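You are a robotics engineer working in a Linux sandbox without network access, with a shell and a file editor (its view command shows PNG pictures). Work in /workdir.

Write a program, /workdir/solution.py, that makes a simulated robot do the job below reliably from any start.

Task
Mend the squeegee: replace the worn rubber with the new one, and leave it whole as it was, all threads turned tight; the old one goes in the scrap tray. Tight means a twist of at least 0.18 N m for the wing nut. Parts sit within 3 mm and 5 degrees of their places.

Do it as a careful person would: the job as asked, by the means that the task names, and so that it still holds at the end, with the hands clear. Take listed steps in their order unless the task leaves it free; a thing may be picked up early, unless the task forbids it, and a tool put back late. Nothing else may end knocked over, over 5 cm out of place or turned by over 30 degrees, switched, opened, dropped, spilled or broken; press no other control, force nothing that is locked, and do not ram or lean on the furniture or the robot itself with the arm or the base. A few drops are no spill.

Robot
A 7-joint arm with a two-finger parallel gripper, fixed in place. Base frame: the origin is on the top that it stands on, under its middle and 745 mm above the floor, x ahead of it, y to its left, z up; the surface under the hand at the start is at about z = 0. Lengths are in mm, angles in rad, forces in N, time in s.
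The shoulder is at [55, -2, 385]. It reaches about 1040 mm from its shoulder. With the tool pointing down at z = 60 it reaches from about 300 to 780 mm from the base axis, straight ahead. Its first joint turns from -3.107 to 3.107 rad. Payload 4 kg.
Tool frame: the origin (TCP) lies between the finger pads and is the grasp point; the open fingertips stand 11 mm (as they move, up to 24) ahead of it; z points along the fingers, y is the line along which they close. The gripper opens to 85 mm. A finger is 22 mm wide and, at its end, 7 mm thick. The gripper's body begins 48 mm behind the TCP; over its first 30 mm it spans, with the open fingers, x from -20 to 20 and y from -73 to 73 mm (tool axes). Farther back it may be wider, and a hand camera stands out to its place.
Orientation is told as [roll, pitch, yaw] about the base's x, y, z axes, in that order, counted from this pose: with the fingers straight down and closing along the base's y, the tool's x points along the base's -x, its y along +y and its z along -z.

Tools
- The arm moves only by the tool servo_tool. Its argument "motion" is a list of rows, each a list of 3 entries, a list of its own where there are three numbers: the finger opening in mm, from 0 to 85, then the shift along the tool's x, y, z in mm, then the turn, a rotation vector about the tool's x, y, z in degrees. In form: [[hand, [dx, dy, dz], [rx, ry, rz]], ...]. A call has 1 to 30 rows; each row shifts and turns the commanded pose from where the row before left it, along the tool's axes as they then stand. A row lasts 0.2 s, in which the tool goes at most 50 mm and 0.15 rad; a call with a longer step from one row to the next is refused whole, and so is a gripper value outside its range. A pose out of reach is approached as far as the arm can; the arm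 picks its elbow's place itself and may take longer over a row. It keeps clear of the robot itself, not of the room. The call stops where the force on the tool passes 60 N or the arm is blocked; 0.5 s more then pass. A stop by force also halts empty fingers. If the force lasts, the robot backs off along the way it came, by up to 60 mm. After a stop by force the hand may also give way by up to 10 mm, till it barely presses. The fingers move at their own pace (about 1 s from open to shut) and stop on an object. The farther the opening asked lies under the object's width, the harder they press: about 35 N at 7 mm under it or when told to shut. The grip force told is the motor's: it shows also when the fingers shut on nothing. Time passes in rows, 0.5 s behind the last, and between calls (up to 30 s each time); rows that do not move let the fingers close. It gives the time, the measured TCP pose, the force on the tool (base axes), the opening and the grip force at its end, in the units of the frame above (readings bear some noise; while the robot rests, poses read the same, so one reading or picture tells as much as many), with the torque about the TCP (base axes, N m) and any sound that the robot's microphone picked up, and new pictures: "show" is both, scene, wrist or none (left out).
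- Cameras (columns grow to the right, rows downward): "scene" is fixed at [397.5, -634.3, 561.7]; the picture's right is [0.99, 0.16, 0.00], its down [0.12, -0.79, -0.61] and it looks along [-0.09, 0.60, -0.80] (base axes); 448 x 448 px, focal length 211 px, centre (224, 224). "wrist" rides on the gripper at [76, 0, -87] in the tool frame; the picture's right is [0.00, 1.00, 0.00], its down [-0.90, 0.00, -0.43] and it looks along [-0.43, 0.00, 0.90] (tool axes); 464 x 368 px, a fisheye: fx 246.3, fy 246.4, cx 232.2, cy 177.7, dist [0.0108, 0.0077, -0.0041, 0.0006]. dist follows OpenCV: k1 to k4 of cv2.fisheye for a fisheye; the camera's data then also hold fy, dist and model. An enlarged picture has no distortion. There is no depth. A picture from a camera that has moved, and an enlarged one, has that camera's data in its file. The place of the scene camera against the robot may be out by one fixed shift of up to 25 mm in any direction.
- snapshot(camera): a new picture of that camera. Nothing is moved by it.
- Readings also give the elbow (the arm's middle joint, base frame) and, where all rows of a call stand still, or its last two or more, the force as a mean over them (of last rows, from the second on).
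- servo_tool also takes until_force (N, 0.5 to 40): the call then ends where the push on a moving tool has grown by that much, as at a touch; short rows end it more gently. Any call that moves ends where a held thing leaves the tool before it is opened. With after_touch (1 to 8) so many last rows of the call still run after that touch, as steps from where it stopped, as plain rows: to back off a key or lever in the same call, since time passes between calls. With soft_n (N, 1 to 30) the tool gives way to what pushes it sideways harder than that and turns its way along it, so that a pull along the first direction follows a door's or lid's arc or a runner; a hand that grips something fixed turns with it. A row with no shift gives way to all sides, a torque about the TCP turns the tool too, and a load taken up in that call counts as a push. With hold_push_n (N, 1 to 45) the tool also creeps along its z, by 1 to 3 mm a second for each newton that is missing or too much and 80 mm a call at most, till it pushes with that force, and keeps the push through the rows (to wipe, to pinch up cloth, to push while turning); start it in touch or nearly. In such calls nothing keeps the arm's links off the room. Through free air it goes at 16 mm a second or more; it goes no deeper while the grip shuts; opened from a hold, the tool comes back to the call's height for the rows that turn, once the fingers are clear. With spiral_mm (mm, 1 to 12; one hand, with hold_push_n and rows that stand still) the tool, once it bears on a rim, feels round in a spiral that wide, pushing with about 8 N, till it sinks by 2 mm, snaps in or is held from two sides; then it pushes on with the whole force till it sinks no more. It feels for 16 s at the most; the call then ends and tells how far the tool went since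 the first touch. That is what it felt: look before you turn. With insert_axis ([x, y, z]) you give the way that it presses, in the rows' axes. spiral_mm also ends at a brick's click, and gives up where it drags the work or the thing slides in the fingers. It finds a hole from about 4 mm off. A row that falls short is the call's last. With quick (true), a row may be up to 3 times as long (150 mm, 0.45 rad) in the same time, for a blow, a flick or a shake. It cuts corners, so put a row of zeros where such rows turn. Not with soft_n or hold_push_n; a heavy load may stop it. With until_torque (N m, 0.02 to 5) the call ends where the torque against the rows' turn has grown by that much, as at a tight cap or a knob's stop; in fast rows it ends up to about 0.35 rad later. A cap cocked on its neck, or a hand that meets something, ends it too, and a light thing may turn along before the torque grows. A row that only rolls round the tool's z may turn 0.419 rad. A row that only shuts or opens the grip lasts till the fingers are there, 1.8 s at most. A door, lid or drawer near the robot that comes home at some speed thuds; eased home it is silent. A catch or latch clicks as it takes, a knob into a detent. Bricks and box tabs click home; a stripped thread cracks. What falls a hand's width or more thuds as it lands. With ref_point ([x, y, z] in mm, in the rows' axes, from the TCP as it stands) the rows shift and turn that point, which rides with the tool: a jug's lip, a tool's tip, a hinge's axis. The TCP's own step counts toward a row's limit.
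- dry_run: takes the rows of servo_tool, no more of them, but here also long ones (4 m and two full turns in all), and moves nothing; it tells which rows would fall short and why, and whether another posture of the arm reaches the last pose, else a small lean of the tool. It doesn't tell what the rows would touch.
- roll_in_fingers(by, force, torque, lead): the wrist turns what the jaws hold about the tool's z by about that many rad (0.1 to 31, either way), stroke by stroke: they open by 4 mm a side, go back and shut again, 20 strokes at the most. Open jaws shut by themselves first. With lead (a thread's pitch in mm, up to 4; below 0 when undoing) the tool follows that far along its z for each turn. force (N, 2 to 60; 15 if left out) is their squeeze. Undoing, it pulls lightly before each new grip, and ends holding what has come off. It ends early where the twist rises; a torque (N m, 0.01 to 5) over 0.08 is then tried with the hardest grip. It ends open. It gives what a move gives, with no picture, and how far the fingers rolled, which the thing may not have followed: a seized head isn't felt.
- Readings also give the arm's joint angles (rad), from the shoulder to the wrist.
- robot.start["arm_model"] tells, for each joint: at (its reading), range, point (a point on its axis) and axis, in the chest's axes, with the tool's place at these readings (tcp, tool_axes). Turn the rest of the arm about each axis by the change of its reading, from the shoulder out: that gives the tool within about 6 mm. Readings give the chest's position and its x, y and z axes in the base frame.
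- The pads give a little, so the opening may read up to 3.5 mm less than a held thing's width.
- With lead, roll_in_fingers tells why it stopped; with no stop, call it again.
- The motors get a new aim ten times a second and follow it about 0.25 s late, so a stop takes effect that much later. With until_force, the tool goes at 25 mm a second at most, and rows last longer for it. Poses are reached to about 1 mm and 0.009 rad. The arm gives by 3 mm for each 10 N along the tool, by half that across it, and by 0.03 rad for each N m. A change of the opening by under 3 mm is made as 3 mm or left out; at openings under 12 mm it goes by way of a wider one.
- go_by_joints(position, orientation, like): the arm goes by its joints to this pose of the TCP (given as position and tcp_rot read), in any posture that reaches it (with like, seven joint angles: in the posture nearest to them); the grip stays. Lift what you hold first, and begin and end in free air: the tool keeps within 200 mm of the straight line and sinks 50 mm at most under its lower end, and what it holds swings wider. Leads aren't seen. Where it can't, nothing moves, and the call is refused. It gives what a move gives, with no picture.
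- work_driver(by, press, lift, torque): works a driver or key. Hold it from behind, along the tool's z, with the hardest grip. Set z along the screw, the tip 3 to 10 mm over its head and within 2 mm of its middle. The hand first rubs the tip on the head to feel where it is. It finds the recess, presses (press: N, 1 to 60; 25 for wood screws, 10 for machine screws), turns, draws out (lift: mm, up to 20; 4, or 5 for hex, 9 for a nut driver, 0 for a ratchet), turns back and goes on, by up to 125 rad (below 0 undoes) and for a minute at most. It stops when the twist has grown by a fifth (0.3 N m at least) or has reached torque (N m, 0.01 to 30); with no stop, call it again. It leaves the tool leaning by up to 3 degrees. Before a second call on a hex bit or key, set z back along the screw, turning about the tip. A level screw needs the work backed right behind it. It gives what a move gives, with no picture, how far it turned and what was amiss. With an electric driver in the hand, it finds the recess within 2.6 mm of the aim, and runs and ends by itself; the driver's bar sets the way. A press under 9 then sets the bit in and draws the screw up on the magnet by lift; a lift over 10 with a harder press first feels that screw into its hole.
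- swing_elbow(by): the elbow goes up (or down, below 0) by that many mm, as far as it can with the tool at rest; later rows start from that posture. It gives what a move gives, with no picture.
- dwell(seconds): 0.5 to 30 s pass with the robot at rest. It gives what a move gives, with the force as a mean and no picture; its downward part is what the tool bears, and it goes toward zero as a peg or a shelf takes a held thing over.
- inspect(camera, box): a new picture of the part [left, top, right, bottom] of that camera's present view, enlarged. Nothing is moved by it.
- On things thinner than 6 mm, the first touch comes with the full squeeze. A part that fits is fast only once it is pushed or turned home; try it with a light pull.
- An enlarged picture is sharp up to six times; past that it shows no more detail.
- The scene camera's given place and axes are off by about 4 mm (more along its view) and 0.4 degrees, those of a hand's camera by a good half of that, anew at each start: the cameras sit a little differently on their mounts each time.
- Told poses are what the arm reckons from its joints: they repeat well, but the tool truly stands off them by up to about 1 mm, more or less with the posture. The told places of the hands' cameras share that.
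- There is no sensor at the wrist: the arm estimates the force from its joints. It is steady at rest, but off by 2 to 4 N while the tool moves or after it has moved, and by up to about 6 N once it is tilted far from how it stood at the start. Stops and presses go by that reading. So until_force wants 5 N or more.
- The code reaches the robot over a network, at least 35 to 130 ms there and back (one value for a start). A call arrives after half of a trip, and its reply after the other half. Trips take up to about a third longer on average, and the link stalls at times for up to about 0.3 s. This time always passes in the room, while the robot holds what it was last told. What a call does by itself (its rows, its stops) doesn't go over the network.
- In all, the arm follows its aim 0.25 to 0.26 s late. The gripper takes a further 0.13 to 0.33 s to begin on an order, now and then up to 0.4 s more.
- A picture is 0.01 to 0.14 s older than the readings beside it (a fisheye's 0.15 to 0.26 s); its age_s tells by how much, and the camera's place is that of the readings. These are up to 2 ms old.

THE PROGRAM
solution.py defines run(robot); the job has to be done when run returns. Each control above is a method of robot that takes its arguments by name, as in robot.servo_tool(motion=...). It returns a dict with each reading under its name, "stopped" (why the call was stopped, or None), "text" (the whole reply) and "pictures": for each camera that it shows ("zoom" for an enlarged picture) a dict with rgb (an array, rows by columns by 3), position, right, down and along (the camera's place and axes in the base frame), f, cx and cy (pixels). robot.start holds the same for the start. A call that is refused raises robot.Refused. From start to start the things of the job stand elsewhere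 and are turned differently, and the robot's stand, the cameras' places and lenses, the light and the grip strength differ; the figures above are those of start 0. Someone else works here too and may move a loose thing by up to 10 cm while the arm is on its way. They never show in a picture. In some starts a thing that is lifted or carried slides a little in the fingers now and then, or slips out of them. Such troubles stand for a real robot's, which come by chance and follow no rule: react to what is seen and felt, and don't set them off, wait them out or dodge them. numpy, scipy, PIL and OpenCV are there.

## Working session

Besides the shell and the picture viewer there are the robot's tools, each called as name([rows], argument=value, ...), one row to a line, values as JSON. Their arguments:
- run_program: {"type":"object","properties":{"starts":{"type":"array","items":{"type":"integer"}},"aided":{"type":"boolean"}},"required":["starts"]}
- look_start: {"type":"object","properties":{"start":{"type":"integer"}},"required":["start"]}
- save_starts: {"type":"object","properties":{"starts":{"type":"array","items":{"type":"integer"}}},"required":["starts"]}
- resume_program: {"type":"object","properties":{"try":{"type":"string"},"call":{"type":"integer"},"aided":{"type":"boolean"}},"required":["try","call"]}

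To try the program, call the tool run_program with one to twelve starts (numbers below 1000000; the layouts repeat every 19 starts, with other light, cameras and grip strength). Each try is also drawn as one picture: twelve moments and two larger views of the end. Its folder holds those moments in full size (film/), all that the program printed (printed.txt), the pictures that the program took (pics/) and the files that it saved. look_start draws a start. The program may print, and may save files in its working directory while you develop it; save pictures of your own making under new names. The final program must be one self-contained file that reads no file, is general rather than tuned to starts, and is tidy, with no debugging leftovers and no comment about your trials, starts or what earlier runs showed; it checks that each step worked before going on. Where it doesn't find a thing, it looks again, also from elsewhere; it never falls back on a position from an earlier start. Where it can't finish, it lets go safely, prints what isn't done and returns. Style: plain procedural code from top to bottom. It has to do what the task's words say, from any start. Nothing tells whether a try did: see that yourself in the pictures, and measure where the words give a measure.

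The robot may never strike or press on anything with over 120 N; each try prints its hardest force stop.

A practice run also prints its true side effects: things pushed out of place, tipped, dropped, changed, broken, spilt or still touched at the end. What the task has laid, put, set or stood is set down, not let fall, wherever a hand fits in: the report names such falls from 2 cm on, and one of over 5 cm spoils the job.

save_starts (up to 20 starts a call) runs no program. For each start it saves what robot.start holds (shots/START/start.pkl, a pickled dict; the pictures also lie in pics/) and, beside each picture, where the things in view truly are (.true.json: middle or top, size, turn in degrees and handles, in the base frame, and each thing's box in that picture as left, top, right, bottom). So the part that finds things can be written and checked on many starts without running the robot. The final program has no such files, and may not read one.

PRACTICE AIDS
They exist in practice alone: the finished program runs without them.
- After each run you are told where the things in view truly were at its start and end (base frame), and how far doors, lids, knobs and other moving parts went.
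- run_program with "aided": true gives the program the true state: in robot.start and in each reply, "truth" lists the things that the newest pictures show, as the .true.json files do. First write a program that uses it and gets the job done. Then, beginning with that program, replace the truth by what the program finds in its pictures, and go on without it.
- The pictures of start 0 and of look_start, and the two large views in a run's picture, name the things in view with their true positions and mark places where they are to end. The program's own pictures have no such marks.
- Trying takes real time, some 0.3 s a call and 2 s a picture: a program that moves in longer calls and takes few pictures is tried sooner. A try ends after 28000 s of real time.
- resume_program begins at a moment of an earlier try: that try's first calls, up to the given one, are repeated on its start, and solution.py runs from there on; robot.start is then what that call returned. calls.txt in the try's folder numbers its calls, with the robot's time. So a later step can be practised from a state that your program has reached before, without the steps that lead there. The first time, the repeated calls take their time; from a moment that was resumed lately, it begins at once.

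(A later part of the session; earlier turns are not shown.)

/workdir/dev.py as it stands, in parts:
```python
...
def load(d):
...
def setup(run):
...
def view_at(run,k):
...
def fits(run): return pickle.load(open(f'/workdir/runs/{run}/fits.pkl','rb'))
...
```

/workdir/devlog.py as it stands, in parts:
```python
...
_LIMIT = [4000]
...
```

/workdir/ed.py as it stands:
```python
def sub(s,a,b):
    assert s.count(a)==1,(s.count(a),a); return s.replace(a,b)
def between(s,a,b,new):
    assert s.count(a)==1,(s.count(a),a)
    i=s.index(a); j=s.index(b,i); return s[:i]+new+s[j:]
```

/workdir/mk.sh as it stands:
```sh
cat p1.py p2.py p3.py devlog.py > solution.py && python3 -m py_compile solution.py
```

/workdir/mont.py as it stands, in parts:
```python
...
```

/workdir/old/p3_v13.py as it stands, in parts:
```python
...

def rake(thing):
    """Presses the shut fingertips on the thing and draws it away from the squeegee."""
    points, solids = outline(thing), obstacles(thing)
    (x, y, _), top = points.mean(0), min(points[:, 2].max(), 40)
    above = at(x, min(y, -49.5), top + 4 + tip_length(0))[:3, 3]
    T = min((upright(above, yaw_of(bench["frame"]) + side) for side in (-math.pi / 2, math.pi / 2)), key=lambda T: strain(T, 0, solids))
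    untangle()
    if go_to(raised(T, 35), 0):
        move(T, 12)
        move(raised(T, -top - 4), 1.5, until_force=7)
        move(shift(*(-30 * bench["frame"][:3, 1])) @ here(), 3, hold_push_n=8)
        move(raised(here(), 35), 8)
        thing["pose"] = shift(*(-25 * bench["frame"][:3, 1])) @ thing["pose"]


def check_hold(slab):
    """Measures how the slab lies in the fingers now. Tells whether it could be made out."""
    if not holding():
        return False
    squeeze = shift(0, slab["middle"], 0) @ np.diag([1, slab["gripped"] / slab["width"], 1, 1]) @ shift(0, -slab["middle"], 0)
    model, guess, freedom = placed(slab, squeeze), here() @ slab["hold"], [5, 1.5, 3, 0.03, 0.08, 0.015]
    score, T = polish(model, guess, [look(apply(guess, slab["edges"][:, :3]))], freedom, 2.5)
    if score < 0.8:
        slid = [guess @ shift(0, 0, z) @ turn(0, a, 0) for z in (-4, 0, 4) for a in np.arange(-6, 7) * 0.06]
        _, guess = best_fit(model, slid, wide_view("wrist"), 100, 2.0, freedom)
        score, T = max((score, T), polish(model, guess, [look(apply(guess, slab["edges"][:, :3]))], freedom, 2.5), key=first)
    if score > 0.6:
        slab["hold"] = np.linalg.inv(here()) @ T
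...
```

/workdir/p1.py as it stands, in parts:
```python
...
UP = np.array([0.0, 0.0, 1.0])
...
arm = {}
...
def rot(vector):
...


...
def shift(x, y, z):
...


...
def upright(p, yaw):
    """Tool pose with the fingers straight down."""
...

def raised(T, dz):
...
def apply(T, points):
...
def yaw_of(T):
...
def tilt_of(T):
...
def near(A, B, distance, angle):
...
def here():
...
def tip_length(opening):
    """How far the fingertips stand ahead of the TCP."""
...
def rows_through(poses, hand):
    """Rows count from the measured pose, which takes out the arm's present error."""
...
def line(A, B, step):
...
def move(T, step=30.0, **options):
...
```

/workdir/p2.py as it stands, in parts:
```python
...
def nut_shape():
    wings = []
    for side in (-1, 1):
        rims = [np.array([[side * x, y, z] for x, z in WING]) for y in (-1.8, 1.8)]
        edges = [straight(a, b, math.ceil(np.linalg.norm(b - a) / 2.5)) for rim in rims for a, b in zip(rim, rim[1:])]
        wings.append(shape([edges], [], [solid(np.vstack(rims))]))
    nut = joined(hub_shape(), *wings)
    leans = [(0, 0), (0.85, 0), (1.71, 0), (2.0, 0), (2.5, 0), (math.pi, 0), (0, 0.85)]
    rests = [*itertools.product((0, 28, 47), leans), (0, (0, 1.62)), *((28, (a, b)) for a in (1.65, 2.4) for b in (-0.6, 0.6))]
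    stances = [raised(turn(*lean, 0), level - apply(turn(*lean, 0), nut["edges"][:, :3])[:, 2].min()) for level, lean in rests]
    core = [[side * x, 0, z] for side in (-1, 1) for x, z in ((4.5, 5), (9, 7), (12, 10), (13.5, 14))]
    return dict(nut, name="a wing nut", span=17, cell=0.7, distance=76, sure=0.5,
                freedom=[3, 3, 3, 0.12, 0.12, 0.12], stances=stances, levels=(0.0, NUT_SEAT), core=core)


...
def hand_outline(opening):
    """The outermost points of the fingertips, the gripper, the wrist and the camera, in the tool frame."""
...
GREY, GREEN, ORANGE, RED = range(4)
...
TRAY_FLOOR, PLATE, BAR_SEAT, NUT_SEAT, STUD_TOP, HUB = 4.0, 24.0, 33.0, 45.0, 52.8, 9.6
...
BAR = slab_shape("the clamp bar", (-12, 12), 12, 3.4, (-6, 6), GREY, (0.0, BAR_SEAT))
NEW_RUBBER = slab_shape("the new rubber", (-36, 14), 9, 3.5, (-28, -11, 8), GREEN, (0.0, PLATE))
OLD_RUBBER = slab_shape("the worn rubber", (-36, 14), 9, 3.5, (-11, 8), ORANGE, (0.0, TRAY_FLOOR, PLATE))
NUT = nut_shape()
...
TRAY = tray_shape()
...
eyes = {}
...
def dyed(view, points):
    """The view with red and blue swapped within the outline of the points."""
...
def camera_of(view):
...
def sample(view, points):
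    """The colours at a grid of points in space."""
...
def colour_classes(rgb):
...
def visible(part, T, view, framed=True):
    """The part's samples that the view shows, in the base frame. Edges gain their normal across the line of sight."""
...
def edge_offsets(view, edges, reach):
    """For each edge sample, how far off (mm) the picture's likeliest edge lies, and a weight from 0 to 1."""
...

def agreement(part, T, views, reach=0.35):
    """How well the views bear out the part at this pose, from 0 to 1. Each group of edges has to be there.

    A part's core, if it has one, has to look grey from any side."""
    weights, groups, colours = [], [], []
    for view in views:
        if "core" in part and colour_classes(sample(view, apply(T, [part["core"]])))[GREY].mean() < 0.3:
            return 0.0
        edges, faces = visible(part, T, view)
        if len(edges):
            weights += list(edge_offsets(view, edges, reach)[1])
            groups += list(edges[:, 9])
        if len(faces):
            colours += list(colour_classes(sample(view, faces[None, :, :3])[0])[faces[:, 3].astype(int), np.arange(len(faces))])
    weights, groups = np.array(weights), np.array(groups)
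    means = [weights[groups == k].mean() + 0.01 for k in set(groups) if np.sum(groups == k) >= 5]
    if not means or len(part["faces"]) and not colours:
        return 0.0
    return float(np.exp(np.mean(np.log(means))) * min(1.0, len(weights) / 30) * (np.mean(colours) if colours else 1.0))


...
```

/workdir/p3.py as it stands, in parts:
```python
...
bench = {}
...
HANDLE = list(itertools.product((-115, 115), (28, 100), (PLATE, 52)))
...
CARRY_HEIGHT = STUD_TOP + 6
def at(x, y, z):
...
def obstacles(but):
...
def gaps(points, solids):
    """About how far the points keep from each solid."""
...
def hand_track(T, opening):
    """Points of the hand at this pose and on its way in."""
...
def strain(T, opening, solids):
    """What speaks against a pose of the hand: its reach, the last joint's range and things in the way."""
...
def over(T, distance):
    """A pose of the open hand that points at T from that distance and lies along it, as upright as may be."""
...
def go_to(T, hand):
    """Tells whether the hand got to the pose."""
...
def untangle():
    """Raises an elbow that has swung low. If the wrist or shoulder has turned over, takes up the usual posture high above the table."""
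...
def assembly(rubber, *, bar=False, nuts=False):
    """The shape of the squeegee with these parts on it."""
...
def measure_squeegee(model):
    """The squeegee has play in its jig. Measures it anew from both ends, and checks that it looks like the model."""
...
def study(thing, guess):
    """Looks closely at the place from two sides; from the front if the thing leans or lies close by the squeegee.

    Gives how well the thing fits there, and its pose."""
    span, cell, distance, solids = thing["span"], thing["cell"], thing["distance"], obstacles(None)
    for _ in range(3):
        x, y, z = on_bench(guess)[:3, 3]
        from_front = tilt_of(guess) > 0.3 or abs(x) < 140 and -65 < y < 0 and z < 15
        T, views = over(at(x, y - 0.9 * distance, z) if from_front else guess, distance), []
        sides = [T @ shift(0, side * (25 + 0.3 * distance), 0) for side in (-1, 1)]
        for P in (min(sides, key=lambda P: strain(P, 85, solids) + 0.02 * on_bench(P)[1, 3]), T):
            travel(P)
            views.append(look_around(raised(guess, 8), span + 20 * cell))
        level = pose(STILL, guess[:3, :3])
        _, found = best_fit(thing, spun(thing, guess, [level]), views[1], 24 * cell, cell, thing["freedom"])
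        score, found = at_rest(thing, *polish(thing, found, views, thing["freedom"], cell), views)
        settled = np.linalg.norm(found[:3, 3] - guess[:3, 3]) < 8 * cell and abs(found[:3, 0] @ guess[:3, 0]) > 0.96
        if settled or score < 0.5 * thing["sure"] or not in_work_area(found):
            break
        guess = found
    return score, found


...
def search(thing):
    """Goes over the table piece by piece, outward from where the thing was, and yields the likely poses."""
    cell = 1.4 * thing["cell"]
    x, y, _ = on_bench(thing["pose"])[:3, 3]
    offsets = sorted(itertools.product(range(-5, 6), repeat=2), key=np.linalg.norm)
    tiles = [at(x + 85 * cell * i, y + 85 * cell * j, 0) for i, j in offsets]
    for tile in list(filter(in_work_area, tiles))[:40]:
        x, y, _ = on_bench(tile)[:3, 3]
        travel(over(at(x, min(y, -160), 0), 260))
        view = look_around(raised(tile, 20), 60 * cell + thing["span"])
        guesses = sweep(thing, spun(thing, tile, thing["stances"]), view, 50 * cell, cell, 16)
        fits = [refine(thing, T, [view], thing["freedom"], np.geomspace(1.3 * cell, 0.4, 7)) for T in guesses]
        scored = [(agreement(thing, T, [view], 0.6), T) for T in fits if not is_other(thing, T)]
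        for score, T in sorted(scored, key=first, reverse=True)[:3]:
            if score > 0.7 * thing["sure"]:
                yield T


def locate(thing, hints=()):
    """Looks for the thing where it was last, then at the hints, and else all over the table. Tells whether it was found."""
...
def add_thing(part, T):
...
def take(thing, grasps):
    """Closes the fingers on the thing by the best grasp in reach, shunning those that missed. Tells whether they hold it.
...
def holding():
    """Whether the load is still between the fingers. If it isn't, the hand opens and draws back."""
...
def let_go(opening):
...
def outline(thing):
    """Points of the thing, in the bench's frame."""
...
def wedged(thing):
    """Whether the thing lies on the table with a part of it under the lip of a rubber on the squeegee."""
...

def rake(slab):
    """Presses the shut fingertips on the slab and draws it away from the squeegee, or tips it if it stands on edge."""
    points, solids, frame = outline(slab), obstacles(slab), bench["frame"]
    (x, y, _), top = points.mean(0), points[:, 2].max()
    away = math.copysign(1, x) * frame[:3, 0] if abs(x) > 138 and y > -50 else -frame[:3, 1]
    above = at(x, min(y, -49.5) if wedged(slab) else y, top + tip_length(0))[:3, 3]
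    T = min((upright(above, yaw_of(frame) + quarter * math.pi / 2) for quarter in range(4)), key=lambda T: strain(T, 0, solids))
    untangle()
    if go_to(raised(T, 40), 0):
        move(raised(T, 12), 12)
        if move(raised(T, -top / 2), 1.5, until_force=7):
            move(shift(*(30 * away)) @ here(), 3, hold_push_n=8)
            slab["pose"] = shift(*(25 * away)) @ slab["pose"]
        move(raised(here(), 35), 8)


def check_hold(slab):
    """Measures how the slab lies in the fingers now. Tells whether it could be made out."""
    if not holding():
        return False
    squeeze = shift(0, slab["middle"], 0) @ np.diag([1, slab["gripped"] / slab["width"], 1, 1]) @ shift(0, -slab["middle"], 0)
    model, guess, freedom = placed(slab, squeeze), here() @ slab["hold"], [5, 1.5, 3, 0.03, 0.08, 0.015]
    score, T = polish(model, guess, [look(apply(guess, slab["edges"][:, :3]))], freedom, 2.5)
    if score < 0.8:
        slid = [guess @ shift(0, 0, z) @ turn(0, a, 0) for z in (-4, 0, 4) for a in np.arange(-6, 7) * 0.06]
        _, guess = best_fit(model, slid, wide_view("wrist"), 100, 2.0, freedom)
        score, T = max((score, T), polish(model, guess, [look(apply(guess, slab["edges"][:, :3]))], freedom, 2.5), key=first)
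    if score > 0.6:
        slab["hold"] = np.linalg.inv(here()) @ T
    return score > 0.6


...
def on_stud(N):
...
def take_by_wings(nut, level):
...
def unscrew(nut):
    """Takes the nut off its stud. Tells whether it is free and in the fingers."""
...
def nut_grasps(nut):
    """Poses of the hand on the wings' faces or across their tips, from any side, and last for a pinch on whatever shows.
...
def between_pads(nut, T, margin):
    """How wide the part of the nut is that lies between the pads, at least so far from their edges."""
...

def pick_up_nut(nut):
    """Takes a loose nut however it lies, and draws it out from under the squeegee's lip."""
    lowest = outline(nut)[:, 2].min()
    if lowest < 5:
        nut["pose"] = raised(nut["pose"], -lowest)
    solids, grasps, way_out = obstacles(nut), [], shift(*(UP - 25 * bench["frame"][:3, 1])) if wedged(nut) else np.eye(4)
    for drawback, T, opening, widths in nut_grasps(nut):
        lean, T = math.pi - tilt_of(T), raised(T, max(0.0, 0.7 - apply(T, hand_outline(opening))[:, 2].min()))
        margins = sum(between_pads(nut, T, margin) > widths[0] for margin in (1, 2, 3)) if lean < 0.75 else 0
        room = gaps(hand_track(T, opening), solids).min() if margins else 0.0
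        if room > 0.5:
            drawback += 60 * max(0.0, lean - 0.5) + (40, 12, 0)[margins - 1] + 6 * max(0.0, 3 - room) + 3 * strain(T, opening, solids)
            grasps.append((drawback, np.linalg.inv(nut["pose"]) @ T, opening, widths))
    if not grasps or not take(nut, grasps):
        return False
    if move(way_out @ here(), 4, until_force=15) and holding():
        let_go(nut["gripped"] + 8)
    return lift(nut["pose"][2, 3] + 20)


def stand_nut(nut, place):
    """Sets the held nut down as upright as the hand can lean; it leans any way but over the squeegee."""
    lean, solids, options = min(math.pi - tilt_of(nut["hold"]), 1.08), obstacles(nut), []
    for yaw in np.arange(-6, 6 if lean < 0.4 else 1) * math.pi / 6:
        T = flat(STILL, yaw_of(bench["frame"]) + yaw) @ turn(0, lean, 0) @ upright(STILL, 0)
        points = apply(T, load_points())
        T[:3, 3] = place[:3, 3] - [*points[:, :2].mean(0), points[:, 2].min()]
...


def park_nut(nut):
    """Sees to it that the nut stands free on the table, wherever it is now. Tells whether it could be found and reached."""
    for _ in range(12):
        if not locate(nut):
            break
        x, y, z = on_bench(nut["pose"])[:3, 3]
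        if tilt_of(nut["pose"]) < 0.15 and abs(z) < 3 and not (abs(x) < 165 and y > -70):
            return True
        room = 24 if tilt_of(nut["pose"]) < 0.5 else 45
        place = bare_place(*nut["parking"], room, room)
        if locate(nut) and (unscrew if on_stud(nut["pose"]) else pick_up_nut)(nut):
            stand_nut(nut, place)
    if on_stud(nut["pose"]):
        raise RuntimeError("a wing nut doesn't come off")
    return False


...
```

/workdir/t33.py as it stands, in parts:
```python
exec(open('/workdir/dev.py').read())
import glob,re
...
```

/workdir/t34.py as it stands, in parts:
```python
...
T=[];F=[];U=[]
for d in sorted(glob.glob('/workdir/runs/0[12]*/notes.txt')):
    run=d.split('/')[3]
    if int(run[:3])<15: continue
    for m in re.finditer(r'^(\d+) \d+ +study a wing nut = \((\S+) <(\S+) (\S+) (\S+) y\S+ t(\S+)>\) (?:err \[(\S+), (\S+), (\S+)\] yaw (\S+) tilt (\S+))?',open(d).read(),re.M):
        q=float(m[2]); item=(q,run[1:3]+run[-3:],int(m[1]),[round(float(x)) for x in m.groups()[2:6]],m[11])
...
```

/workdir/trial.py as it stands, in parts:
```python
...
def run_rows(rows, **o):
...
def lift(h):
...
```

View /workdir/tmp/a.png

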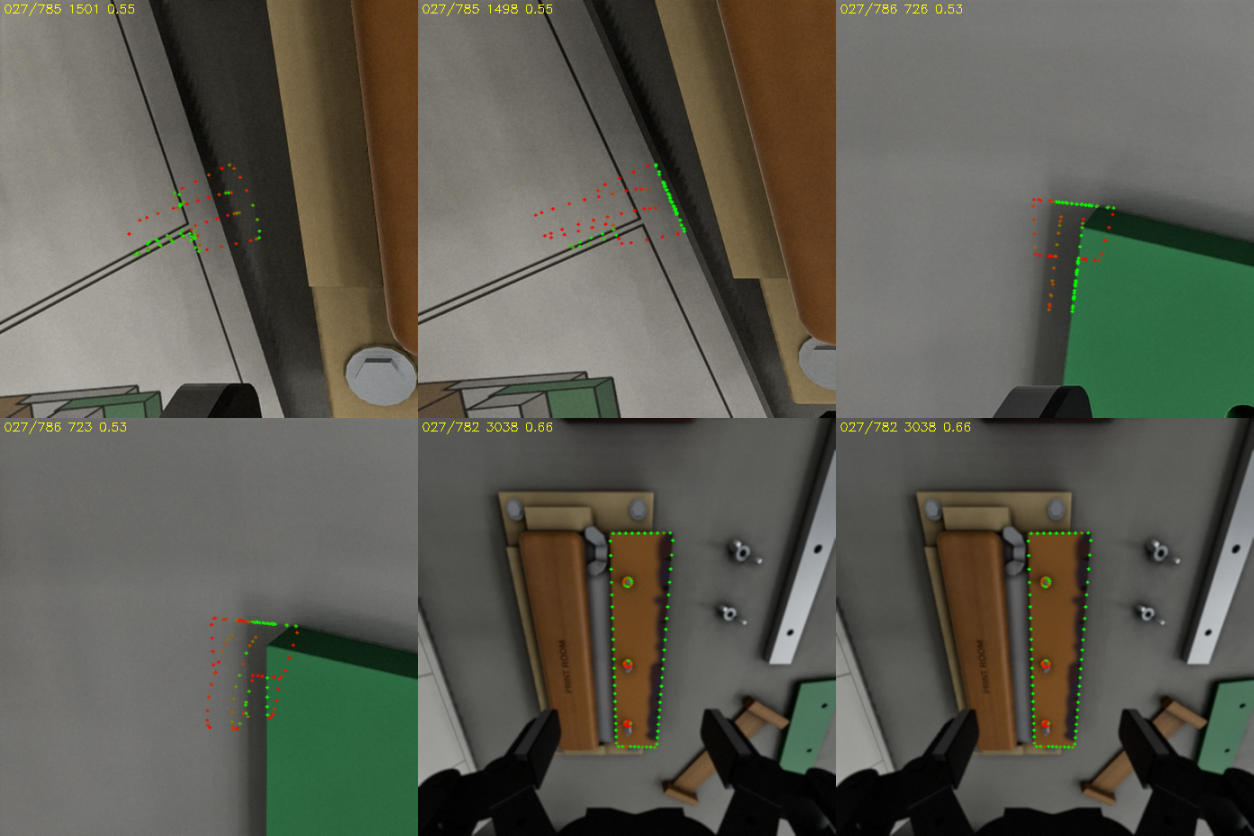

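```bash
cd /workdir && cat > t35.py <<'EOF'
exec(open('/workdir/dev.py').read())
import glob,re
def variants(T,views):
    out=[];W=[];G=[];S=[];V=[]
    for i,v in enumerate(views):
        if colour_classes(sample(v,apply(T,[NUT['core']])))[GREY].mean()<0.3: return [0]*4
        e,_=visible(NUT,T,v)
        if not len(e): return [0]*4
        ray=e[:,:3]-camera_of(v)[:3,3]; ray/=np.linalg.norm(ray,axis=1,keepdims=True)
        W+=list(edge_offsets(v,e,0.35)[1]); G+=list(e[:,9]); S+=list(np.linalg.norm(np.cross(e[:,3:6],ray),axis=1)); V+=[i]*len(e)
    W,G,S,V=map(np.array,(W,G,S,V))
    def gm(ms): return float(np.exp(np.mean(np.log(np.array(ms)+0.01))))
    out.append(gm([W[G==k].mean() for k in set(G) if (G==k).sum()>=5]))
    out.append(gm([np.average(W[G==k],weights=S[G==k]) for k in set(G) if (G==k).sum()>=5]))
    out.append(gm([W[(G==k)&(V==i)].mean() for k in set(G) for i in set(V) if ((G==k)&(V==i)).sum()>=3]))
    out.append(max(np.linalg.norm(np.cross(T[:3,0],(lambda r:r/np.linalg.norm(r))(T[:3,3]-camera_of(v)[:3,3]))) for v in views))
    return out
rows=[]
for d in sorted(glob.glob('/workdir/runs/0[12]*/notes.txt')):
    run=d.split('/')[3]
    if int(run[:3])<17: continue
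    items=[];seen=set()
    for m in re.finditer(r'^(\d+) \d+ +study a wing nut = \((\S+) <(\S+) (\S+) (\S+) y\S+ t(\S+)>\) err \[(\S+), (\S+), (\S+)\] yaw (\S+) tilt (\S+)',open(d).read(),re.M):
        q=float(m[2]); e=np.linalg.norm([float(x) for x in m.groups()[6:9]]); t=abs(float(m[6])-float(m[11] if m[11]!='None' else 0)); true=e<6 and t<15
        key=(true,round(float(m[3])/8),round(float(m[4])/8),round(q/0.04))
        if (true and q<0.73 or not true and 0.47<q<0.7 and e>15) and key not in seen: seen.add(key); items.append((int(m[1]),q,true))
    if not items: continue
    setup(run); Fs=fits(run)
    for k,q,true in items:
        c=[f for f in Fs if f['part']=='a wing nut' and max(f['calls'])==k and len(f['calls'])==2]
        if not c: continue
        f=min(c,key=lambda f:abs(f['q']-q)); eyes['wrist']['error']=f['error']
        vs=[dyed(view_at(run,j),apply(f['frame'],HANDLE)) for j in f['calls']]
        rows.append((true,run[1:3]+run[-3:],k,*np.round(variants(f['T'],vs),2).tolist()))
for true in (True,False):
    R=[r for r in rows if r[0]==true and r[3]>0]; print(true,len(R))
    for r in sorted(R,key=lambda r:r[3],reverse=not true)[:13]: print('  ',r[1:])
    print('  end-on',np.sort([r[6] for r in R]).round(2)[::1 if not true else 3])
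EOF
timeout 560 python3 t35.py
```

```text
True 43
   ('25763', 1267, 0.6, 0.59, 0.58, 0.99)
   ('27786', 2020, 0.65, 0.66, 0.65, 0.99)
   ('26762', 388, 0.67, 0.67, 0.66, 0.82)
   ('26762', 467, 0.67, 0.67, 0.66, 0.91)
   ('27786', 2029, 0.67, 0.68, 0.67, 0.98)
   ('20584', 409, 0.68, 0.68, 0.68, 0.77)
   ('27779', 334, 0.69, 0.68, 0.69, 0.91)
   ('27782', 2849, 0.69, 0.7, 0.69, 0.86)
   ('18570', 431, 0.7, 0.69, 0.7, 0.92)
   ('20578', 565, 0.7, 0.71, 0.71, 0.92)
   ('20584', 203, 0.7, 0.7, 0.7, 0.91)
   ('27782', 2864, 0.7, 0.7, 0.7, 0.85)
   ('17571', 326, 0.71, 0.69, 0.71, 0.9)
  end-on [0.76 0.82 0.9  0.91 0.91 0.91 0.91 0.91 0.92 0.92 0.92 0.92 0.98 0.99 0.99]
False 13
   ('27785', 831, 0.61, 0.59, 0.6, 0.21)
   ('27786', 696, 0.55, 0.56, 0.54, 0.21)
   ('27785', 689, 0.54, 0.52, 0.53, 0.17)
   ('27785', 1325, 0.53, 0.52, 0.51, 0.19)
   ('27786', 726, 0.53, 0.54, 0.52, 0.21)
   ('27782', 745, 0.51, 0.52, 0.33, 0.2)
   ('17579', 1564, 0.5, 0.51, 0.42, 0.26)
   ('25763', 832, 0.49, 0.47, 0.47, 0.52)
   ('27785', 659, 0.49, 0.48, 0.38, 0.16)
   ('27785', 798, 0.49, 0.5, 0.47, 0.23)
   ('27786', 705, 0.49, 0.51, 0.48, 0.2)
   ('27786', 252, 0.48, 0.47, 0.48, 0.83)
   ('27786', 1507, 0.48, 0.5, 0.43, 0.17)
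  end-on [0.16 0.17 0.17 0.19 0.2  0.2  0.21 0.21 0.21 0.23 0.26 0.52 0.83]
```

```bash
cd /workdir && cp p2.py old/p2_v27.py && cp p3.py old/p3_v27.py && cp trial.py old/trial_groove.py && python3 - <<'EOF'
from ed import *
s=open('p2.py').read()
s=between(s,'def agreement(part, T, views, reach=0.35):','        edges, faces = visible(part, T, view)\n        if len(edges):\n            weights','''def core_shows(part, T, views):
    """Whether the part's core looks grey in all views, and is seen from the side in one: end-on it would match any corner."""
    rays = [T[:3, 3] - camera_of(view)[:3, 3] for view in views]
    return (all(colour_classes(sample(view, apply(T, [part["core"]])))[GREY].mean() > 0.3 for view in views)
            and any(abs(ray @ T[:3, 0]) < 0.93 * np.linalg.norm(ray) for ray in rays))


def agreement(part, T, views, reach=0.35):
    """How well the views bear out the part at this pose, from 0 to 1. Each group of edges has to be there."""
    if "core" in part and not core_shows(part, T, views):
        return 0.0
    weights, groups, colours = [], [], []
    for view in views:
''')
s=sub(s,'distance=76, sure=0.5,','distance=76, sure=0.56,')
open('p2.py','w').write(s)

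s=open('p3.py').read()
s=sub(s,'from_front = tilt_of(guess) > 0.3 or abs(x)','from_front = tilt_of(guess) > 0.3 and y < span / 2 or abs(x)')
s=sub(s,'if score > 0.7 * thing["sure"]:','if score > 0.65 * thing["sure"]:')
s=between(s,'def rake(slab):','def check_hold(','''def rake(thing):
    """Presses the shut fingertips on the thing and draws it a free way toward the front; a slab that stands on edge tips over.

    Tells whether there was such a way and the fingers met the thing."""
    points, solids, frame = outline(thing), obstacles(thing), bench["frame"]
    (x, y, _), top = points.mean(0), points[:, 2].max()
    above = at(x, min(y, -49.5) if wedged(thing) else y, top + tip_length(0))[:3, 3]
    options = []
    for quarter, angle in itertools.product(range(4), np.arange(-3, 4) * math.pi / 6):
        T, way = upright(above, yaw_of(frame) + quarter * math.pi / 2), rot(angle * UP) @ -frame[:3, 1]
        moving = np.vstack([apply(T, hand_outline(0)), apply(frame, points) + 2 * UP])
        if all(gaps(moving + distance * way, solids).min() > 0 for distance in range(6, 31, 4)):
            options.append((abs(angle) + strain(T, 0, solids), T, way))
    if not options:
        return False
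    _, T, way = min(options, key=first)
    untangle()
    touched = go_to(raised(T, 40), 0) and not move(raised(T, 12), 12) and move(raised(T, -6), 1.5, until_force=7)
    if touched:
        pressing = raised(here(), -1.5)
        run_rows(rows_through([pressing, *line(pressing, shift(*(26 * way)) @ pressing, 3)], 0))
        thing["pose"] = shift(*(20 * way)) @ thing["pose"]
    move(raised(here(), 35), 8)
    return bool(touched)


''')
s=between(s,'def pick_up_nut(nut):','def stand_nut(','''def free_grasps(nut):
    """The grasps on a loose nut that the hand has room for."""
    lowest = outline(nut)[:, 2].min()
    if lowest < 5:
        nut["pose"] = raised(nut["pose"], -lowest)
    solids, grasps = obstacles(nut), []
    for drawback, T, opening, widths in nut_grasps(nut):
        lean, T = math.pi - tilt_of(T), raised(T, max(0.0, 0.7 - apply(T, hand_outline(opening))[:, 2].min()))
        margins = sum(between_pads(nut, T, margin) > widths[0] for margin in (1, 2, 3)) if lean < 0.75 else 0
        room = gaps(hand_track(T, opening), solids).min() if margins else 0.0
        if room > 0.5:
            drawback += 60 * max(0.0, lean - 0.5) + (40, 12, 0)[margins - 1] + 6 * max(0.0, 3 - room) + 3 * strain(T, opening, solids)
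            grasps.append((drawback, np.linalg.inv(nut["pose"]) @ T, opening, widths))
    return grasps


def pick_up_nut(nut, grasps):
    """Takes a loose nut however it lies, and draws it out from under the squeegee's lip."""
    way_out = shift(*(UP - 25 * bench["frame"][:3, 1])) if wedged(nut) else np.eye(4)
    if not take(nut, grasps):
        return False
    if move(way_out @ here(), 4, until_force=15) and holding():
        let_go(nut["gripped"] + 8)
    return lift(nut["pose"][2, 3] + 20)


''')
s=sub(s,'''        if locate(nut) and (unscrew if on_stud(nut["pose"]) else pick_up_nut)(nut):
            stand_nut(nut, place)
''','''        if not locate(nut):
            break
        if on_stud(nut["pose"]):
            unscrew(nut)
        elif grasps := free_grasps(nut):
            pick_up_nut(nut, grasps)
        elif not rake(nut):
            break
        if holding():
            stand_nut(nut, place)
''')
open('p3.py','w').write(s)
EOF
python3 --version; sed -n '/^def unscrew/,/^def nut_grasps/p' p3.py; grep -c "> rake" runs/0[12]*/notes.txt | grep -v ":0"; cat old/trial_hard.py | head -40
```

```text
Python 3.13.15
def unscrew(nut):
    """Takes the nut off its stud. Tells whether it is free and in the fingers."""
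    if not take_by_wings(nut, nut["pose"][2, 3]):
        return False
    grip_point = nut["pose"][:3, 3] + NUT_GRIP * UP
    for enough in NUT_FREE + NUT_GRIP + PITCH * np.array([0.7, 2.2]):
        while grip_point[2] < enough and on_wings() and not stroke(grip_point, 1):
            pass
        if grip_point[2] < enough or not on_wings():
            break
        nut["hold"] = np.linalg.inv(upright([0, 0, here()[2, 3] - NUT_FREE], 0))
        if comes_off():
            return lift(CARRY_HEIGHT + 6)
    let_go(42)
    return False


def nut_grasps(nut):
runs/013_start114/notes.txt:9
runs/013_start115/notes.txt:1
runs/013_start116/notes.txt:4
runs/013_start117/notes.txt:6
runs/013_start122/notes.txt:4
runs/013_start123/notes.txt:3
runs/013_start132/notes.txt:3
runs/013_start209/notes.txt:11
runs/013_start210/notes.txt:1
runs/013_start211/notes.txt:9
runs/013_start217/notes.txt:2
runs/013_start220/notes.txt:9
runs/014_start209/notes.txt:1
runs/015_start382/notes.txt:8
runs/015_start385/notes.txt:8
runs/017_start572/notes.txt:1
runs/021_start579/notes.txt:1
runs/023_start772/notes.txt:1
import random as _random
_rng = _random.Random(_START)
_LIMIT[0] = 1700
def _drop(t, T):
    """carry on to T and let go on the way"""
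    rows = rows_through(way_to(T, 0), 0); w = float(t['gripped'] + 8)
    run_rows(rows[:-1] + [[w, rows[-1][1], rows[-1][2]], [w, STILL, STILL]])
    note('FORCED DROP', t, here() @ t['hold']); grip(0); holding()
def _guard(f, *a):
    t0 = arm['reply']['clock']
    try:
        ok = f(*a) is not False; note('TRY ok' if ok else 'TRY FAILED stray', round(arm['reply']['clock'] - t0)); return ok
    except RuntimeError as e:
        if 'dev limit' in str(e): raise
        note('TRY FAILED', str(e)); give_up_load(); return False
def mend(left):
    find_squeegee(); calibrate()
    old, bar = add_thing(OLD_RUBBER, at(0, 0, PLATE)), add_thing(BAR, at(0, 0, BAR_SEAT))
    nuts = [add_thing(dict(NUT, parking=(100 + 0.75 * x, -105)), at(x, 0, NUT_SEAT)) for x in STUDS]
    tray, new = discover(TRAY, RED), discover(NEW_RUBBER, GREEN)
    if _START < 200:
        for nut in nuts:
            park_nut(nut)
            while True:
                if take_by_wings(nut, 0.0) and lift(CARRY_HEIGHT + _rng.choice((0, 6))):
                    y = _rng.uniform(-54, -36) if _rng.random() < 0.75 else _rng.uniform(-100, -50)
                    p = at(_rng.uniform(-55, 60), y, 0)[:3, 3]; p[2] = here()[2, 3]
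                    _drop(nut, facing(p, _rng.uniform(-1.5, 1.5)))
                if not _guard(park_nut, nut): break
    else:
        for nut in nuts: park_nut(nut)
        bench['spare'] = bare_place(-90, -170, 125, 50)
        def drop_slab(s, x, y, a):
            S, solids, width = find(s), obstacles(s), s['width']
            g = [(c + strain(S @ G, width + 7, solids), G, width + 7) for c, G in slab_grasps(s)]
            if take(s, g, (width - 5, width + 3)) and lift(CARRY_HEIGHT):
                T = min((at(x, y, CARRY_HEIGHT) @ turn(0, 0, a + k) @ np.linalg.inv(s['hold']) for k in ((0, math.pi) if s is bar else (0,))), key=lambda T: strain(T, width, solids))
                _drop(s, T)
        park_slab(bar, 95, -175)
        for k in range(5):
```

```bash
cd /workdir && python3 - <<'EOF'
from ed import *
s=open('p3.py').read()
s=between(s,'    options = []\n    for quarter, angle in itertools.product(range(4), np.arange(-3, 4)','    if not options:','''    body, options = apply(frame, points) + 2 * UP, []
    for quarter, angle in itertools.product(range(4), np.arange(-2, 3) * math.pi / 6):
        T, way = upright(above, yaw_of(frame) + quarter * math.pi / 2), rot(angle * UP) @ -frame[:3, 1]
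        hand, allowed = apply(T, hand_outline(0)), np.minimum(gaps(body, solids), 0) - 0.5
        if all(gaps(hand + d * way, solids).min() > -1 and np.all(gaps(body + d * way, solids) > allowed) for d in range(0, 31, 3)):
            options.append((abs(angle) + strain(T, 0, solids), T, way))
''')
s=sub(s,'pressing = raised(here(), -1.5)','pressing = raised(here(), -2.5)')
s=sub(s,'''    """Takes the nut off its stud. Tells whether it is free and in the fingers."""
    if not take_by_wings(nut, nut["pose"][2, 3]):
        return False
''','''    """Takes the nut off its stud and lifts it. Lets go if it doesn't come free."""
    if not take_by_wings(nut, nut["pose"][2, 3]):
        return
''')
s=sub(s,'''            return lift(CARRY_HEIGHT + 6)
    let_go(42)
    return False
''','''            lift(CARRY_HEIGHT + 6)
            return
    let_go(42)
''')
s=sub(s,'''    if not take(nut, grasps):
        return False
    if move(way_out @ here(), 4, until_force=15) and holding():
        let_go(nut["gripped"] + 8)
    return lift(nut["pose"][2, 3] + 20)
''','''    if take(nut, grasps) and move(way_out @ here(), 4, until_force=15) and holding():
        let_go(nut["gripped"] + 8)
    lift(nut["pose"][2, 3] + 20)
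''')
open('p3.py','w').write(s)
EOF
cat > trial.py <<'EOF'
_LIMIT[0] = 9000
_RUN = {763: '023_start763', 782: '027_start782', 785: '027_start785'}[_START]
_L0 = _pickle.load(open(f'/workdir/runs/{_RUN}/log.pkl', 'rb')); _F0 = _pickle.load(open(f'/workdir/runs/{_RUN}/fits.pkl', 'rb'))
_begin0, _cams0 = begin, set_up_cameras
def run(robot):
    class R: start = _L0[0][2]
    _begin0(R); _cams0({k: dict(p, rgb=cv2.imdecode(p['rgb'], 1)) for k, p in R.start['pictures'].items()})
    arm.update(robot=robot, reply=robot.dwell(seconds=0.5), hand=85.0)
    k = max(i for i, c in enumerate(_L0) if c[2].get('clock', 1e9) <= robot.start['clock'] + 0.01)
    f = [f for f in _F0 if max(f['calls']) <= k][-1]
    eyes['wrist']['error'] = f['error']; bench.update(frame=f['frame'], things=[])
    def last(name, p=None): return [x['T'] for x in _F0 if x['part'] == name and max(x['calls']) <= k and x['q'] > 0.62 and (p is None or near(x['T'], at(*p), 25, 4))][-1]
    add_thing(TRAY, last('the scrap tray')); add_thing(NEW_RUBBER, last('the new rubber'))
    if _START == 763:
        add_thing(OLD_RUBBER, at(0, 0, PLATE)); add_thing(BAR, at(0, 0, BAR_SEAT)); add_thing(NUT, at(75, 0, NUT_SEAT)); add_thing(NUT, at(44, -105, 0))
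        nut = add_thing(dict(NUT, parking=(100, -105)), last('a wing nut', (13, 4, 53))); model = assembly(OLD_RUBBER, bar=True)
        _fg = free_grasps; _once = [1]
        def fg(n): return [] if _once and _once.pop() else _fg(n)
        globals()['free_grasps'] = fg
    else:
        add_thing(BAR, last('the clamp bar')); model = assembly(None)
        for p in ((44, -105, 0), (98, -105, 0)) if _START == 782 else ((99, -104, 0), (156, -105, 0)): add_thing(NUT, at(*p))
        nut = add_thing(dict(NUT, parking=(156 if _START == 782 else 44, -105)), at(90 if _START == 782 else -65, 8, 33))
    print('parked', park_nut(nut)); measure_squeegee(model)
EOF
sh mk.sh; sed -n '3056,3060p' runs/027_start782/calls.txt;  sed -n '1580,1584p' runs/027_start785/calls.txt; sed -n '340,343p' runs/023_start763/calls.txt
```

```text
3056 3945.8 s servo_tool
3057 3946.9 s dwell
3058 3946.9 s inspect
3059 3949.8 s servo_tool
3060 3950.9 s dwell
1580 2372.0 s servo_tool
1581 2373.6 s servo_tool
1582 2375.1 s servo_tool
1583 2376.3 s servo_tool
1584 2378.6 s servo_tool
340 577.7 s dwell
341 577.8 s inspect
342 580.4 s servo_tool
343 581.5 s dwell
```

resume_program(try="023_start763", call=339, aided=true)

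```text
start 763: the program ran to its end; ended at 680 s after 67 calls; force stops 0; side effects: none; picture: runs/028_start763/film.png
truly, at the start (base frame, mm): new rubber middle [318.0, -381.0, 5.0], turned -173.0 degrees; clamp bar middle [460.0, -135.0, 39.0], turned 0.0 degrees; wing nut middle [385.0, -135.0, 54.0], turned 0.0 degrees; wing nut middle [460.0, -135.0, 54.0], turned 0.0 degrees; worn rubber middle [460.0, -146.0, 29.0], turned 0.0 degrees; scrap top [780.0, -135.0, 4.0], turned 0.0 degrees; wooden rest middle [306.0, -265.0, 8.0], turned -31.0 degrees
truly, at the end (base frame, mm): new rubber middle [318.0, -381.0, 5.0], turned -173.0 degrees; clamp bar middle [459.0, -135.0, 39.0], turned 0.0 degrees; wing nut middle [504.0, -240.0, 9.0], turned 60.0 degrees; wing nut middle [571.0, -239.0, 9.0], turned -96.0 degrees; wing nut middle [534.0, -135.0, 54.0], turned 0.0 degrees; worn rubber middle [459.0, -146.0, 29.0], turned 0.0 degrees; scrap top [780.0, -135.0, 4.0], turned 0.0 degrees; squeegee handle middle [459.0, -99.0, 34.0], turned 0.0 degrees; wooden rest middle [306.0, -265.0, 8.0], turned -31.0 degrees; leaflet middle [379.0, 186.0, 133.0], turned -3.0 degrees; scrap tray middle [780.0, -135.0, 13.0], turned 0.0 degrees
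parked True
```

resume_program(try="027_start782", call=3077, aided=true)

```text
start 782: the program ran to its end; ended at 4033 s after 43 calls; force stops 0; side effects: none; picture: runs/029_start782/film.png
truly, at the start (base frame, mm): new rubber middle [318.0, -381.0, 5.0], turned -173.0 degrees; clamp bar middle [460.0, -135.0, 39.0], turned 0.0 degrees; wing nut middle [385.0, -135.0, 54.0], turned 0.0 degrees; wing nut middle [460.0, -135.0, 54.0], turned 0.0 degrees; wing nut middle [535.0, -135.0, 54.0], turned 0.0 degrees; worn rubber middle [460.0, -146.0, 29.0], turned 0.0 degrees; scrap top [780.0, -135.0, 4.0], turned 0.0 degrees; wooden rest middle [306.0, -265.0, 8.0], turned -31.0 degrees; squeegee handle middle [460.0, -100.0, 34.0], turned 0.0 degrees
truly, at the end (base frame, mm): new rubber middle [318.0, -381.0, 5.0], turned -173.0 degrees; clamp bar middle [561.0, -306.0, 6.0], turned 0.0 degrees; wing nut middle [504.0, -240.0, 9.0], turned 60.0 degrees; wing nut middle [558.0, -240.0, 9.0], turned 60.0 degrees; wing nut middle [556.0, -109.0, 30.0], turned -4.0 degrees; worn rubber middle [782.0, -133.0, 9.0], turned 0.0 degrees; scrap top [781.0, -135.0, 4.0], turned 0.0 degrees; squeegee handle middle [460.0, -99.0, 34.0], turned 0.0 degrees; wooden rest middle [306.0, -265.0, 8.0], turned -31.0 degrees; leaflet middle [379.0, 186.0, 133.0], turned -3.0 degrees; scrap tray middle [781.0, -135.0, 13.0], turned 0.0 degrees
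parked False
```

resume_program(try="027_start785", call=1574, aided=true)

```text
start 785: the program ran to its end; ended at 2451 s after 63 calls; force stops 0; side effects: none; picture: runs/030_start785/film.png
truly, at the start (base frame, mm): new rubber middle [105.0, 243.0, 21.0], turned 4.0 degrees; clamp bar middle [460.0, 215.0, 39.0], turned 0.0 degrees; wing nut middle [385.0, 215.0, 54.0], turned 0.0 degrees; wing nut middle [460.0, 215.0, 54.0], turned 0.0 degrees; wing nut middle [535.0, 215.0, 54.0], turned 0.0 degrees; worn rubber middle [460.0, 204.0, 29.0], turned 0.0 degrees; scrap top [780.0, 215.0, 4.0], turned 0.0 degrees; squeegee handle middle [460.0, 250.0, 34.0], turned 0.0 degrees; leaflet middle [417.0, 443.0, 133.0], turned 7.0 degrees; wooden rest middle [105.0, 243.0, 8.0], turned 4.0 degrees
truly, at the end (base frame, mm): new rubber middle [356.0, 119.0, 5.0], turned 0.0 degrees; clamp bar middle [558.0, 43.0, 6.0], turned 0.0 degrees; wing nut middle [393.0, 38.0, 9.0], turned 15.0 degrees; wing nut middle [616.0, 110.0, 9.0], turned -30.0 degrees; worn rubber middle [782.0, 219.0, 9.0], turned 0.0 degrees; scrap top [781.0, 215.0, 4.0], turned 0.0 degrees; squeegee handle middle [461.0, 251.0, 34.0], turned 0.0 degrees; leaflet middle [417.0, 443.0, 133.0], turned 7.0 degrees; scrap tray middle [781.0, 215.0, 13.0], turned 0.0 degrees; wooden rest middle [105.0, 243.0, 8.0], turned 4.0 degrees
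parked True
```

```bash
cd /workdir; for r in 028_start763 029_start782 030_start785; do echo == $r; grep -vE "lifted way|bare_place" runs/$r/notes.txt | cut -c1-170 | head -22; done
```

```text
== 028_start763
1 578 > park_nut a wing nut
7 582  study a wing nut = (0.83 <13.5 4.0 52.8 y-89.3 t98.3>) err [-0.2, -0.2, 0.5] yaw -0 tilt 98
16 595  study a wing nut = (0.84 <13.9 3.4 53.7 y-89.2 t98.3>) err [0.2, -0.8, 1.4] yaw -0 tilt 98
16 595  > rake a wing nut
19 598      STOP row 12: touch () p [465.9, -131.5, 82.3] F [0.3, -0.5, 0.5] Tz 0.09 w 0.0 j [-0.4, 0.8, -0.2, 1.9, 0.3, 0.4, 0.1]
21 606  rake = True
33 616  study a wing nut = (0.84 <15.0 -1.1 53.9 y-76.7 t98.6>) err [0.4, -0.4, 1.5] yaw -1 tilt 97
42 629  study a wing nut = (0.84 <14.2 -0.2 52.1 y-76.6 t98.3>) err [-0.5, 0.5, -0.2] yaw -1 tilt 97
47 642   take a wing nut = True ([-2.14, 16.96, 16.77] lean 1.31 roll -2.37 p [455.5, -142.1, 66.3] F [-0.8, -0.5, 2.0] Tz 0.0 w 34.6 j [-1.1, 1.0, -0.6, 2.1, -1.3, -0.1,
49 645  pick_up_nut a wing nut = None
49 645  > stand_nut a wing nut <114.0 -105.0 0.0 y-0.0 t0.0>
53 653       STOP row 16: touch () p [558.6, -238.8, 22.3] F [1.3, -1.1, 2.5] Tz 0.24 w 34.6 j [-1.2, 1.5, -0.5, 2.0, 0.7, -0.9, 0.7]
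53 657   lower <99.3 -103.9 21.7 y0.0 t118.1> = 0.57 p [558.6, -238.8, 22.3] F [1.3, -1.1, 2.5] Tz 0.24 w 34.6 j [-1.2, 1.5, -0.5, 2.0, 0.7, -0.9, 0.7]
55 660  stand_nut = None
61 668  study a wing nut = (0.75 <111.3 -104.4 -0.0 y-96.2 t0.0>) err [-0.3, -0.1, 0.2] yaw -0 tilt 0
61 668 park_nut = True
67 680 measure_squeegee model = None (0.79 [458.59, -134.48] -0.23)
== 029_start782
1 3974 > park_nut a wing nut
13 3984  study a wing nut = (0.0 <87.3 37.7 33.0 y5.0 t9.3>) err [-10.0, 10.2, 12.2] yaw 9 tilt 97
13 3984  SEARCH a wing nut <90.0 8.0 33.0 y-0.0 t0.0>
16 3989  candidate <96.6 14.8 37.2 y176.4 t98.7>
28 4004  study a wing nut = (0.82 <95.6 17.2 31.6 y175.1 t96.9>) err [0.1, 0.0, 0.5] yaw -1 tilt 97
37 4017  study a wing nut = (0.83 <95.6 17.2 31.2 y175.3 t96.5>) err [-0.0, 0.1, 0.1] yaw -1 tilt 97
37 4017  > rake a wing nut
37 4017  rake = False
37 4017 park_nut = False
43 4032 measure_squeegee model = None (0.74 [459.04, -134.36] 0.08)
== 030_start785
1 2364 > park_nut a wing nut
13 2374  study a wing nut = (0.0 <-53.3 35.4 33.9 y168.1 t2.2>) err [5.6, 11.2, 13.2] yaw -12 tilt 98
13 2374  SEARCH a wing nut <-65.0 8.0 33.0 y-0.0 t0.0>
16 2379  candidate <-56.6 13.0 37.2 y179.6 t100.2>
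28 2392  study a wing nut = (0.82 <-58.7 15.8 31.4 y-179.8 t98.5>) err [-0.0, 1.0, 0.1] yaw 0 tilt 98
37 2405  study a wing nut = (0.81 <-58.5 15.7 31.6 y179.9 t97.8>) err [0.2, 0.9, 0.3] yaw 0 tilt 98
42 2416   take a wing nut = True ([4.12, 15.26, -1.23] lean 1.71 roll 0.98 p [401.8, 232.7, 47.4] F [-0.5, 0.2, 0.6] Tz -0.12 w 34.6 j [0.6, 0.9, -0.1, 2.0, 0.2, 0.3, 0.8
44 2418  pick_up_nut a wing nut = None
44 2418  > stand_nut a wing nut <-69.0 -177.0 0.0 y-0.0 t0.0>
48 2423       STOP row 8: touch () p [393.4, 20.7, 20.7] F [-1.3, -2.5, 2.4] Tz -0.14 w 34.6 j [-1.3, 1.7, -0.9, 1.8, 0.4, 0.8, 1.9]
48 2425   lower <-69.5 -195.2 12.3 y90.0 t118.1> = 8.36 p [393.4, 20.7, 20.7] F [-1.3, -2.5, 2.4] Tz -0.14 w 34.6 j [-1.3, 1.7, -0.9, 1.8, 0.4, 0.8, 1.9]
50 2427  stand_nut = None
51 2427       SWING (162.9 -408.0 364.0) (336.9 -290.9 509.9) None p [392.9, 3.1, 55.1] F [-2.7, -3.0, -1.4] Tz -0.37 w 48.6 j [-0.8, 1.3, -0.2, 1.8, -0.7, 1.0, 2.9]
57 2438  study a wing nut = (0.76 <-68.4 -177.3 0.0 y-165.5 t0.0>) err [0.6, 0.7, 0.2] yaw -0 tilt 0
57 2438 park_nut = True
63 2450 measure_squeegee model = None (0.85 [461.17, 216.06] 0.13)
```

```bash
cd /workdir && python3 - <<'EOF'
from ed import *
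s=open('p3.py').read()
s=between(s,'    above = at(x, min(y, -49.5) if wedged(thing) else y','    if not options:','''    y, body, options = min(y, -49.5) if wedged(thing) else y, apply(frame, points) + 2 * UP, []
    for quarter, angle, nearer in itertools.product(range(4), np.arange(-2, 3) * math.pi / 6, (0, 3, 6, 9)):
        T = upright(at(x, y - nearer, top + tip_length(0))[:3, 3], yaw_of(frame) + quarter * math.pi / 2)
        way, hand, allowed = rot(angle * UP) @ -frame[:3, 1], apply(T, hand_outline(0)), np.minimum(gaps(body, solids), 0) - 0.5
        if all(gaps(hand + d * way, solids).min() > -1 and np.all(gaps(body + d * way, solids) > allowed) for d in range(0, 31, 3)):
            options.append((abs(angle) + nearer / 6 + strain(T, 0, solids), T, way))
''')
open('p3.py','w').write(s)
EOF
cat > t36.py <<'EOF'
exec(open('/workdir/dev.py').read())
setup('027_start782'); Fs=fits('029_start782'); f=[f for f in Fs if f['part']=='a wing nut'][-1]
bench.update(frame=f['frame'],things=[]); nut=add_thing(NUT,f['T']); solids=obstacles(nut); frame=f['frame']
P=outline(nut); (x,y,_),top=P.mean(0),P[:,2].max(); print(x,y,top); body=apply(frame,P)+2*UP
for nearer in (0,3,6,9):
    for q in (0,1):
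        T=upright(at(x,y-nearer,top+24)[:3,3],yaw_of(frame)+q*math.pi/2); print(nearer,q,gaps(apply(T,hand_outline(0)),solids).round(1)[2:10])
for d in range(0,31,6): print(d,gaps(body-d*frame[:3,1],solids).round(1)[2:10])
EOF
python3 t36.py; sh mk.sh
```

```text
96.40171732232498 25.082877253694228 38.03558956877665
0 0 [ 22.  103.    4.   14.   -2.1  84.2  73.7  12.5]
0 1 [ 22.  157.4   7.6  14.   -6.1 118.7  57.2  12.5]
3 0 [ 22.  103.    4.   14.    0.9  84.2  73.7  10.4]
3 1 [ 22.  157.4   7.6  14.   -3.1 118.7  57.2  10.4]
6 0 [ 22.  103.    4.   14.    2.   84.2  73.7   9.2]
6 1 [ 22.  157.4   7.6  14.   -0.1 118.7  57.2   9.2]
9 0 [ 22.  103.    4.   14.    2.   84.2  75.3   7.7]
9 1 [ 22.  157.4   7.6  14.    2.9 118.7  57.2   7.6]
0 [ 10.3 191.3  -1.9   2.3  -6.7 152.6  77.6  19.7]
6 [ 10.3 191.3  -1.9   2.3  -0.8 152.6  77.6  15.5]
12 [ 10.3 191.3  -1.9   2.3   5.2 152.6  77.6  11.2]
18 [ 10.3 191.3  -1.9   2.3  11.2 152.6  77.6   7.5]
24 [ 10.3 191.3   1.5   2.3  17.2 152.6  77.6   4.6]
30 [ 10.3 191.3   7.3   2.3  23.2 152.6  77.6   2.6]
```

resume_program(try="027_start782", call=3077, aided=true)

```text
start 782: the program ran to its end; ended at 4099 s after 97 calls; force stops 0; side effects: none; picture: runs/031_start782/film.png
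truly, at the start (base frame, mm): new rubber middle [318.0, -381.0, 5.0], turned -173.0 degrees; clamp bar middle [460.0, -135.0, 39.0], turned 0.0 degrees; wing nut middle [385.0, -135.0, 54.0], turned 0.0 degrees; wing nut middle [460.0, -135.0, 54.0], turned 0.0 degrees; wing nut middle [535.0, -135.0, 54.0], turned 0.0 degrees; worn rubber middle [460.0, -146.0, 29.0], turned 0.0 degrees; scrap top [780.0, -135.0, 4.0], turned 0.0 degrees; wooden rest middle [306.0, -265.0, 8.0], turned -31.0 degrees; squeegee handle middle [460.0, -100.0, 34.0], turned 0.0 degrees
truly, at the end (base frame, mm): new rubber middle [318.0, -381.0, 5.0], turned -173.0 degrees; clamp bar middle [561.0, -306.0, 6.0], turned 0.0 degrees; wing nut middle [504.0, -240.0, 9.0], turned 60.0 degrees; wing nut middle [558.0, -240.0, 9.0], turned 60.0 degrees; wing nut middle [617.0, -240.0, 9.0], turned 1.0 degrees; worn rubber middle [782.0, -133.0, 9.0], turned 0.0 degrees; scrap top [781.0, -135.0, 4.0], turned 0.0 degrees; squeegee handle middle [460.0, -99.0, 34.0], turned 0.0 degrees; wooden rest middle [306.0, -265.0, 8.0], turned -31.0 degrees; leaflet middle [379.0, 186.0, 133.0], turned -3.0 degrees; scrap tray middle [781.0, -135.0, 13.0], turned 0.0 degrees
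parked True
```

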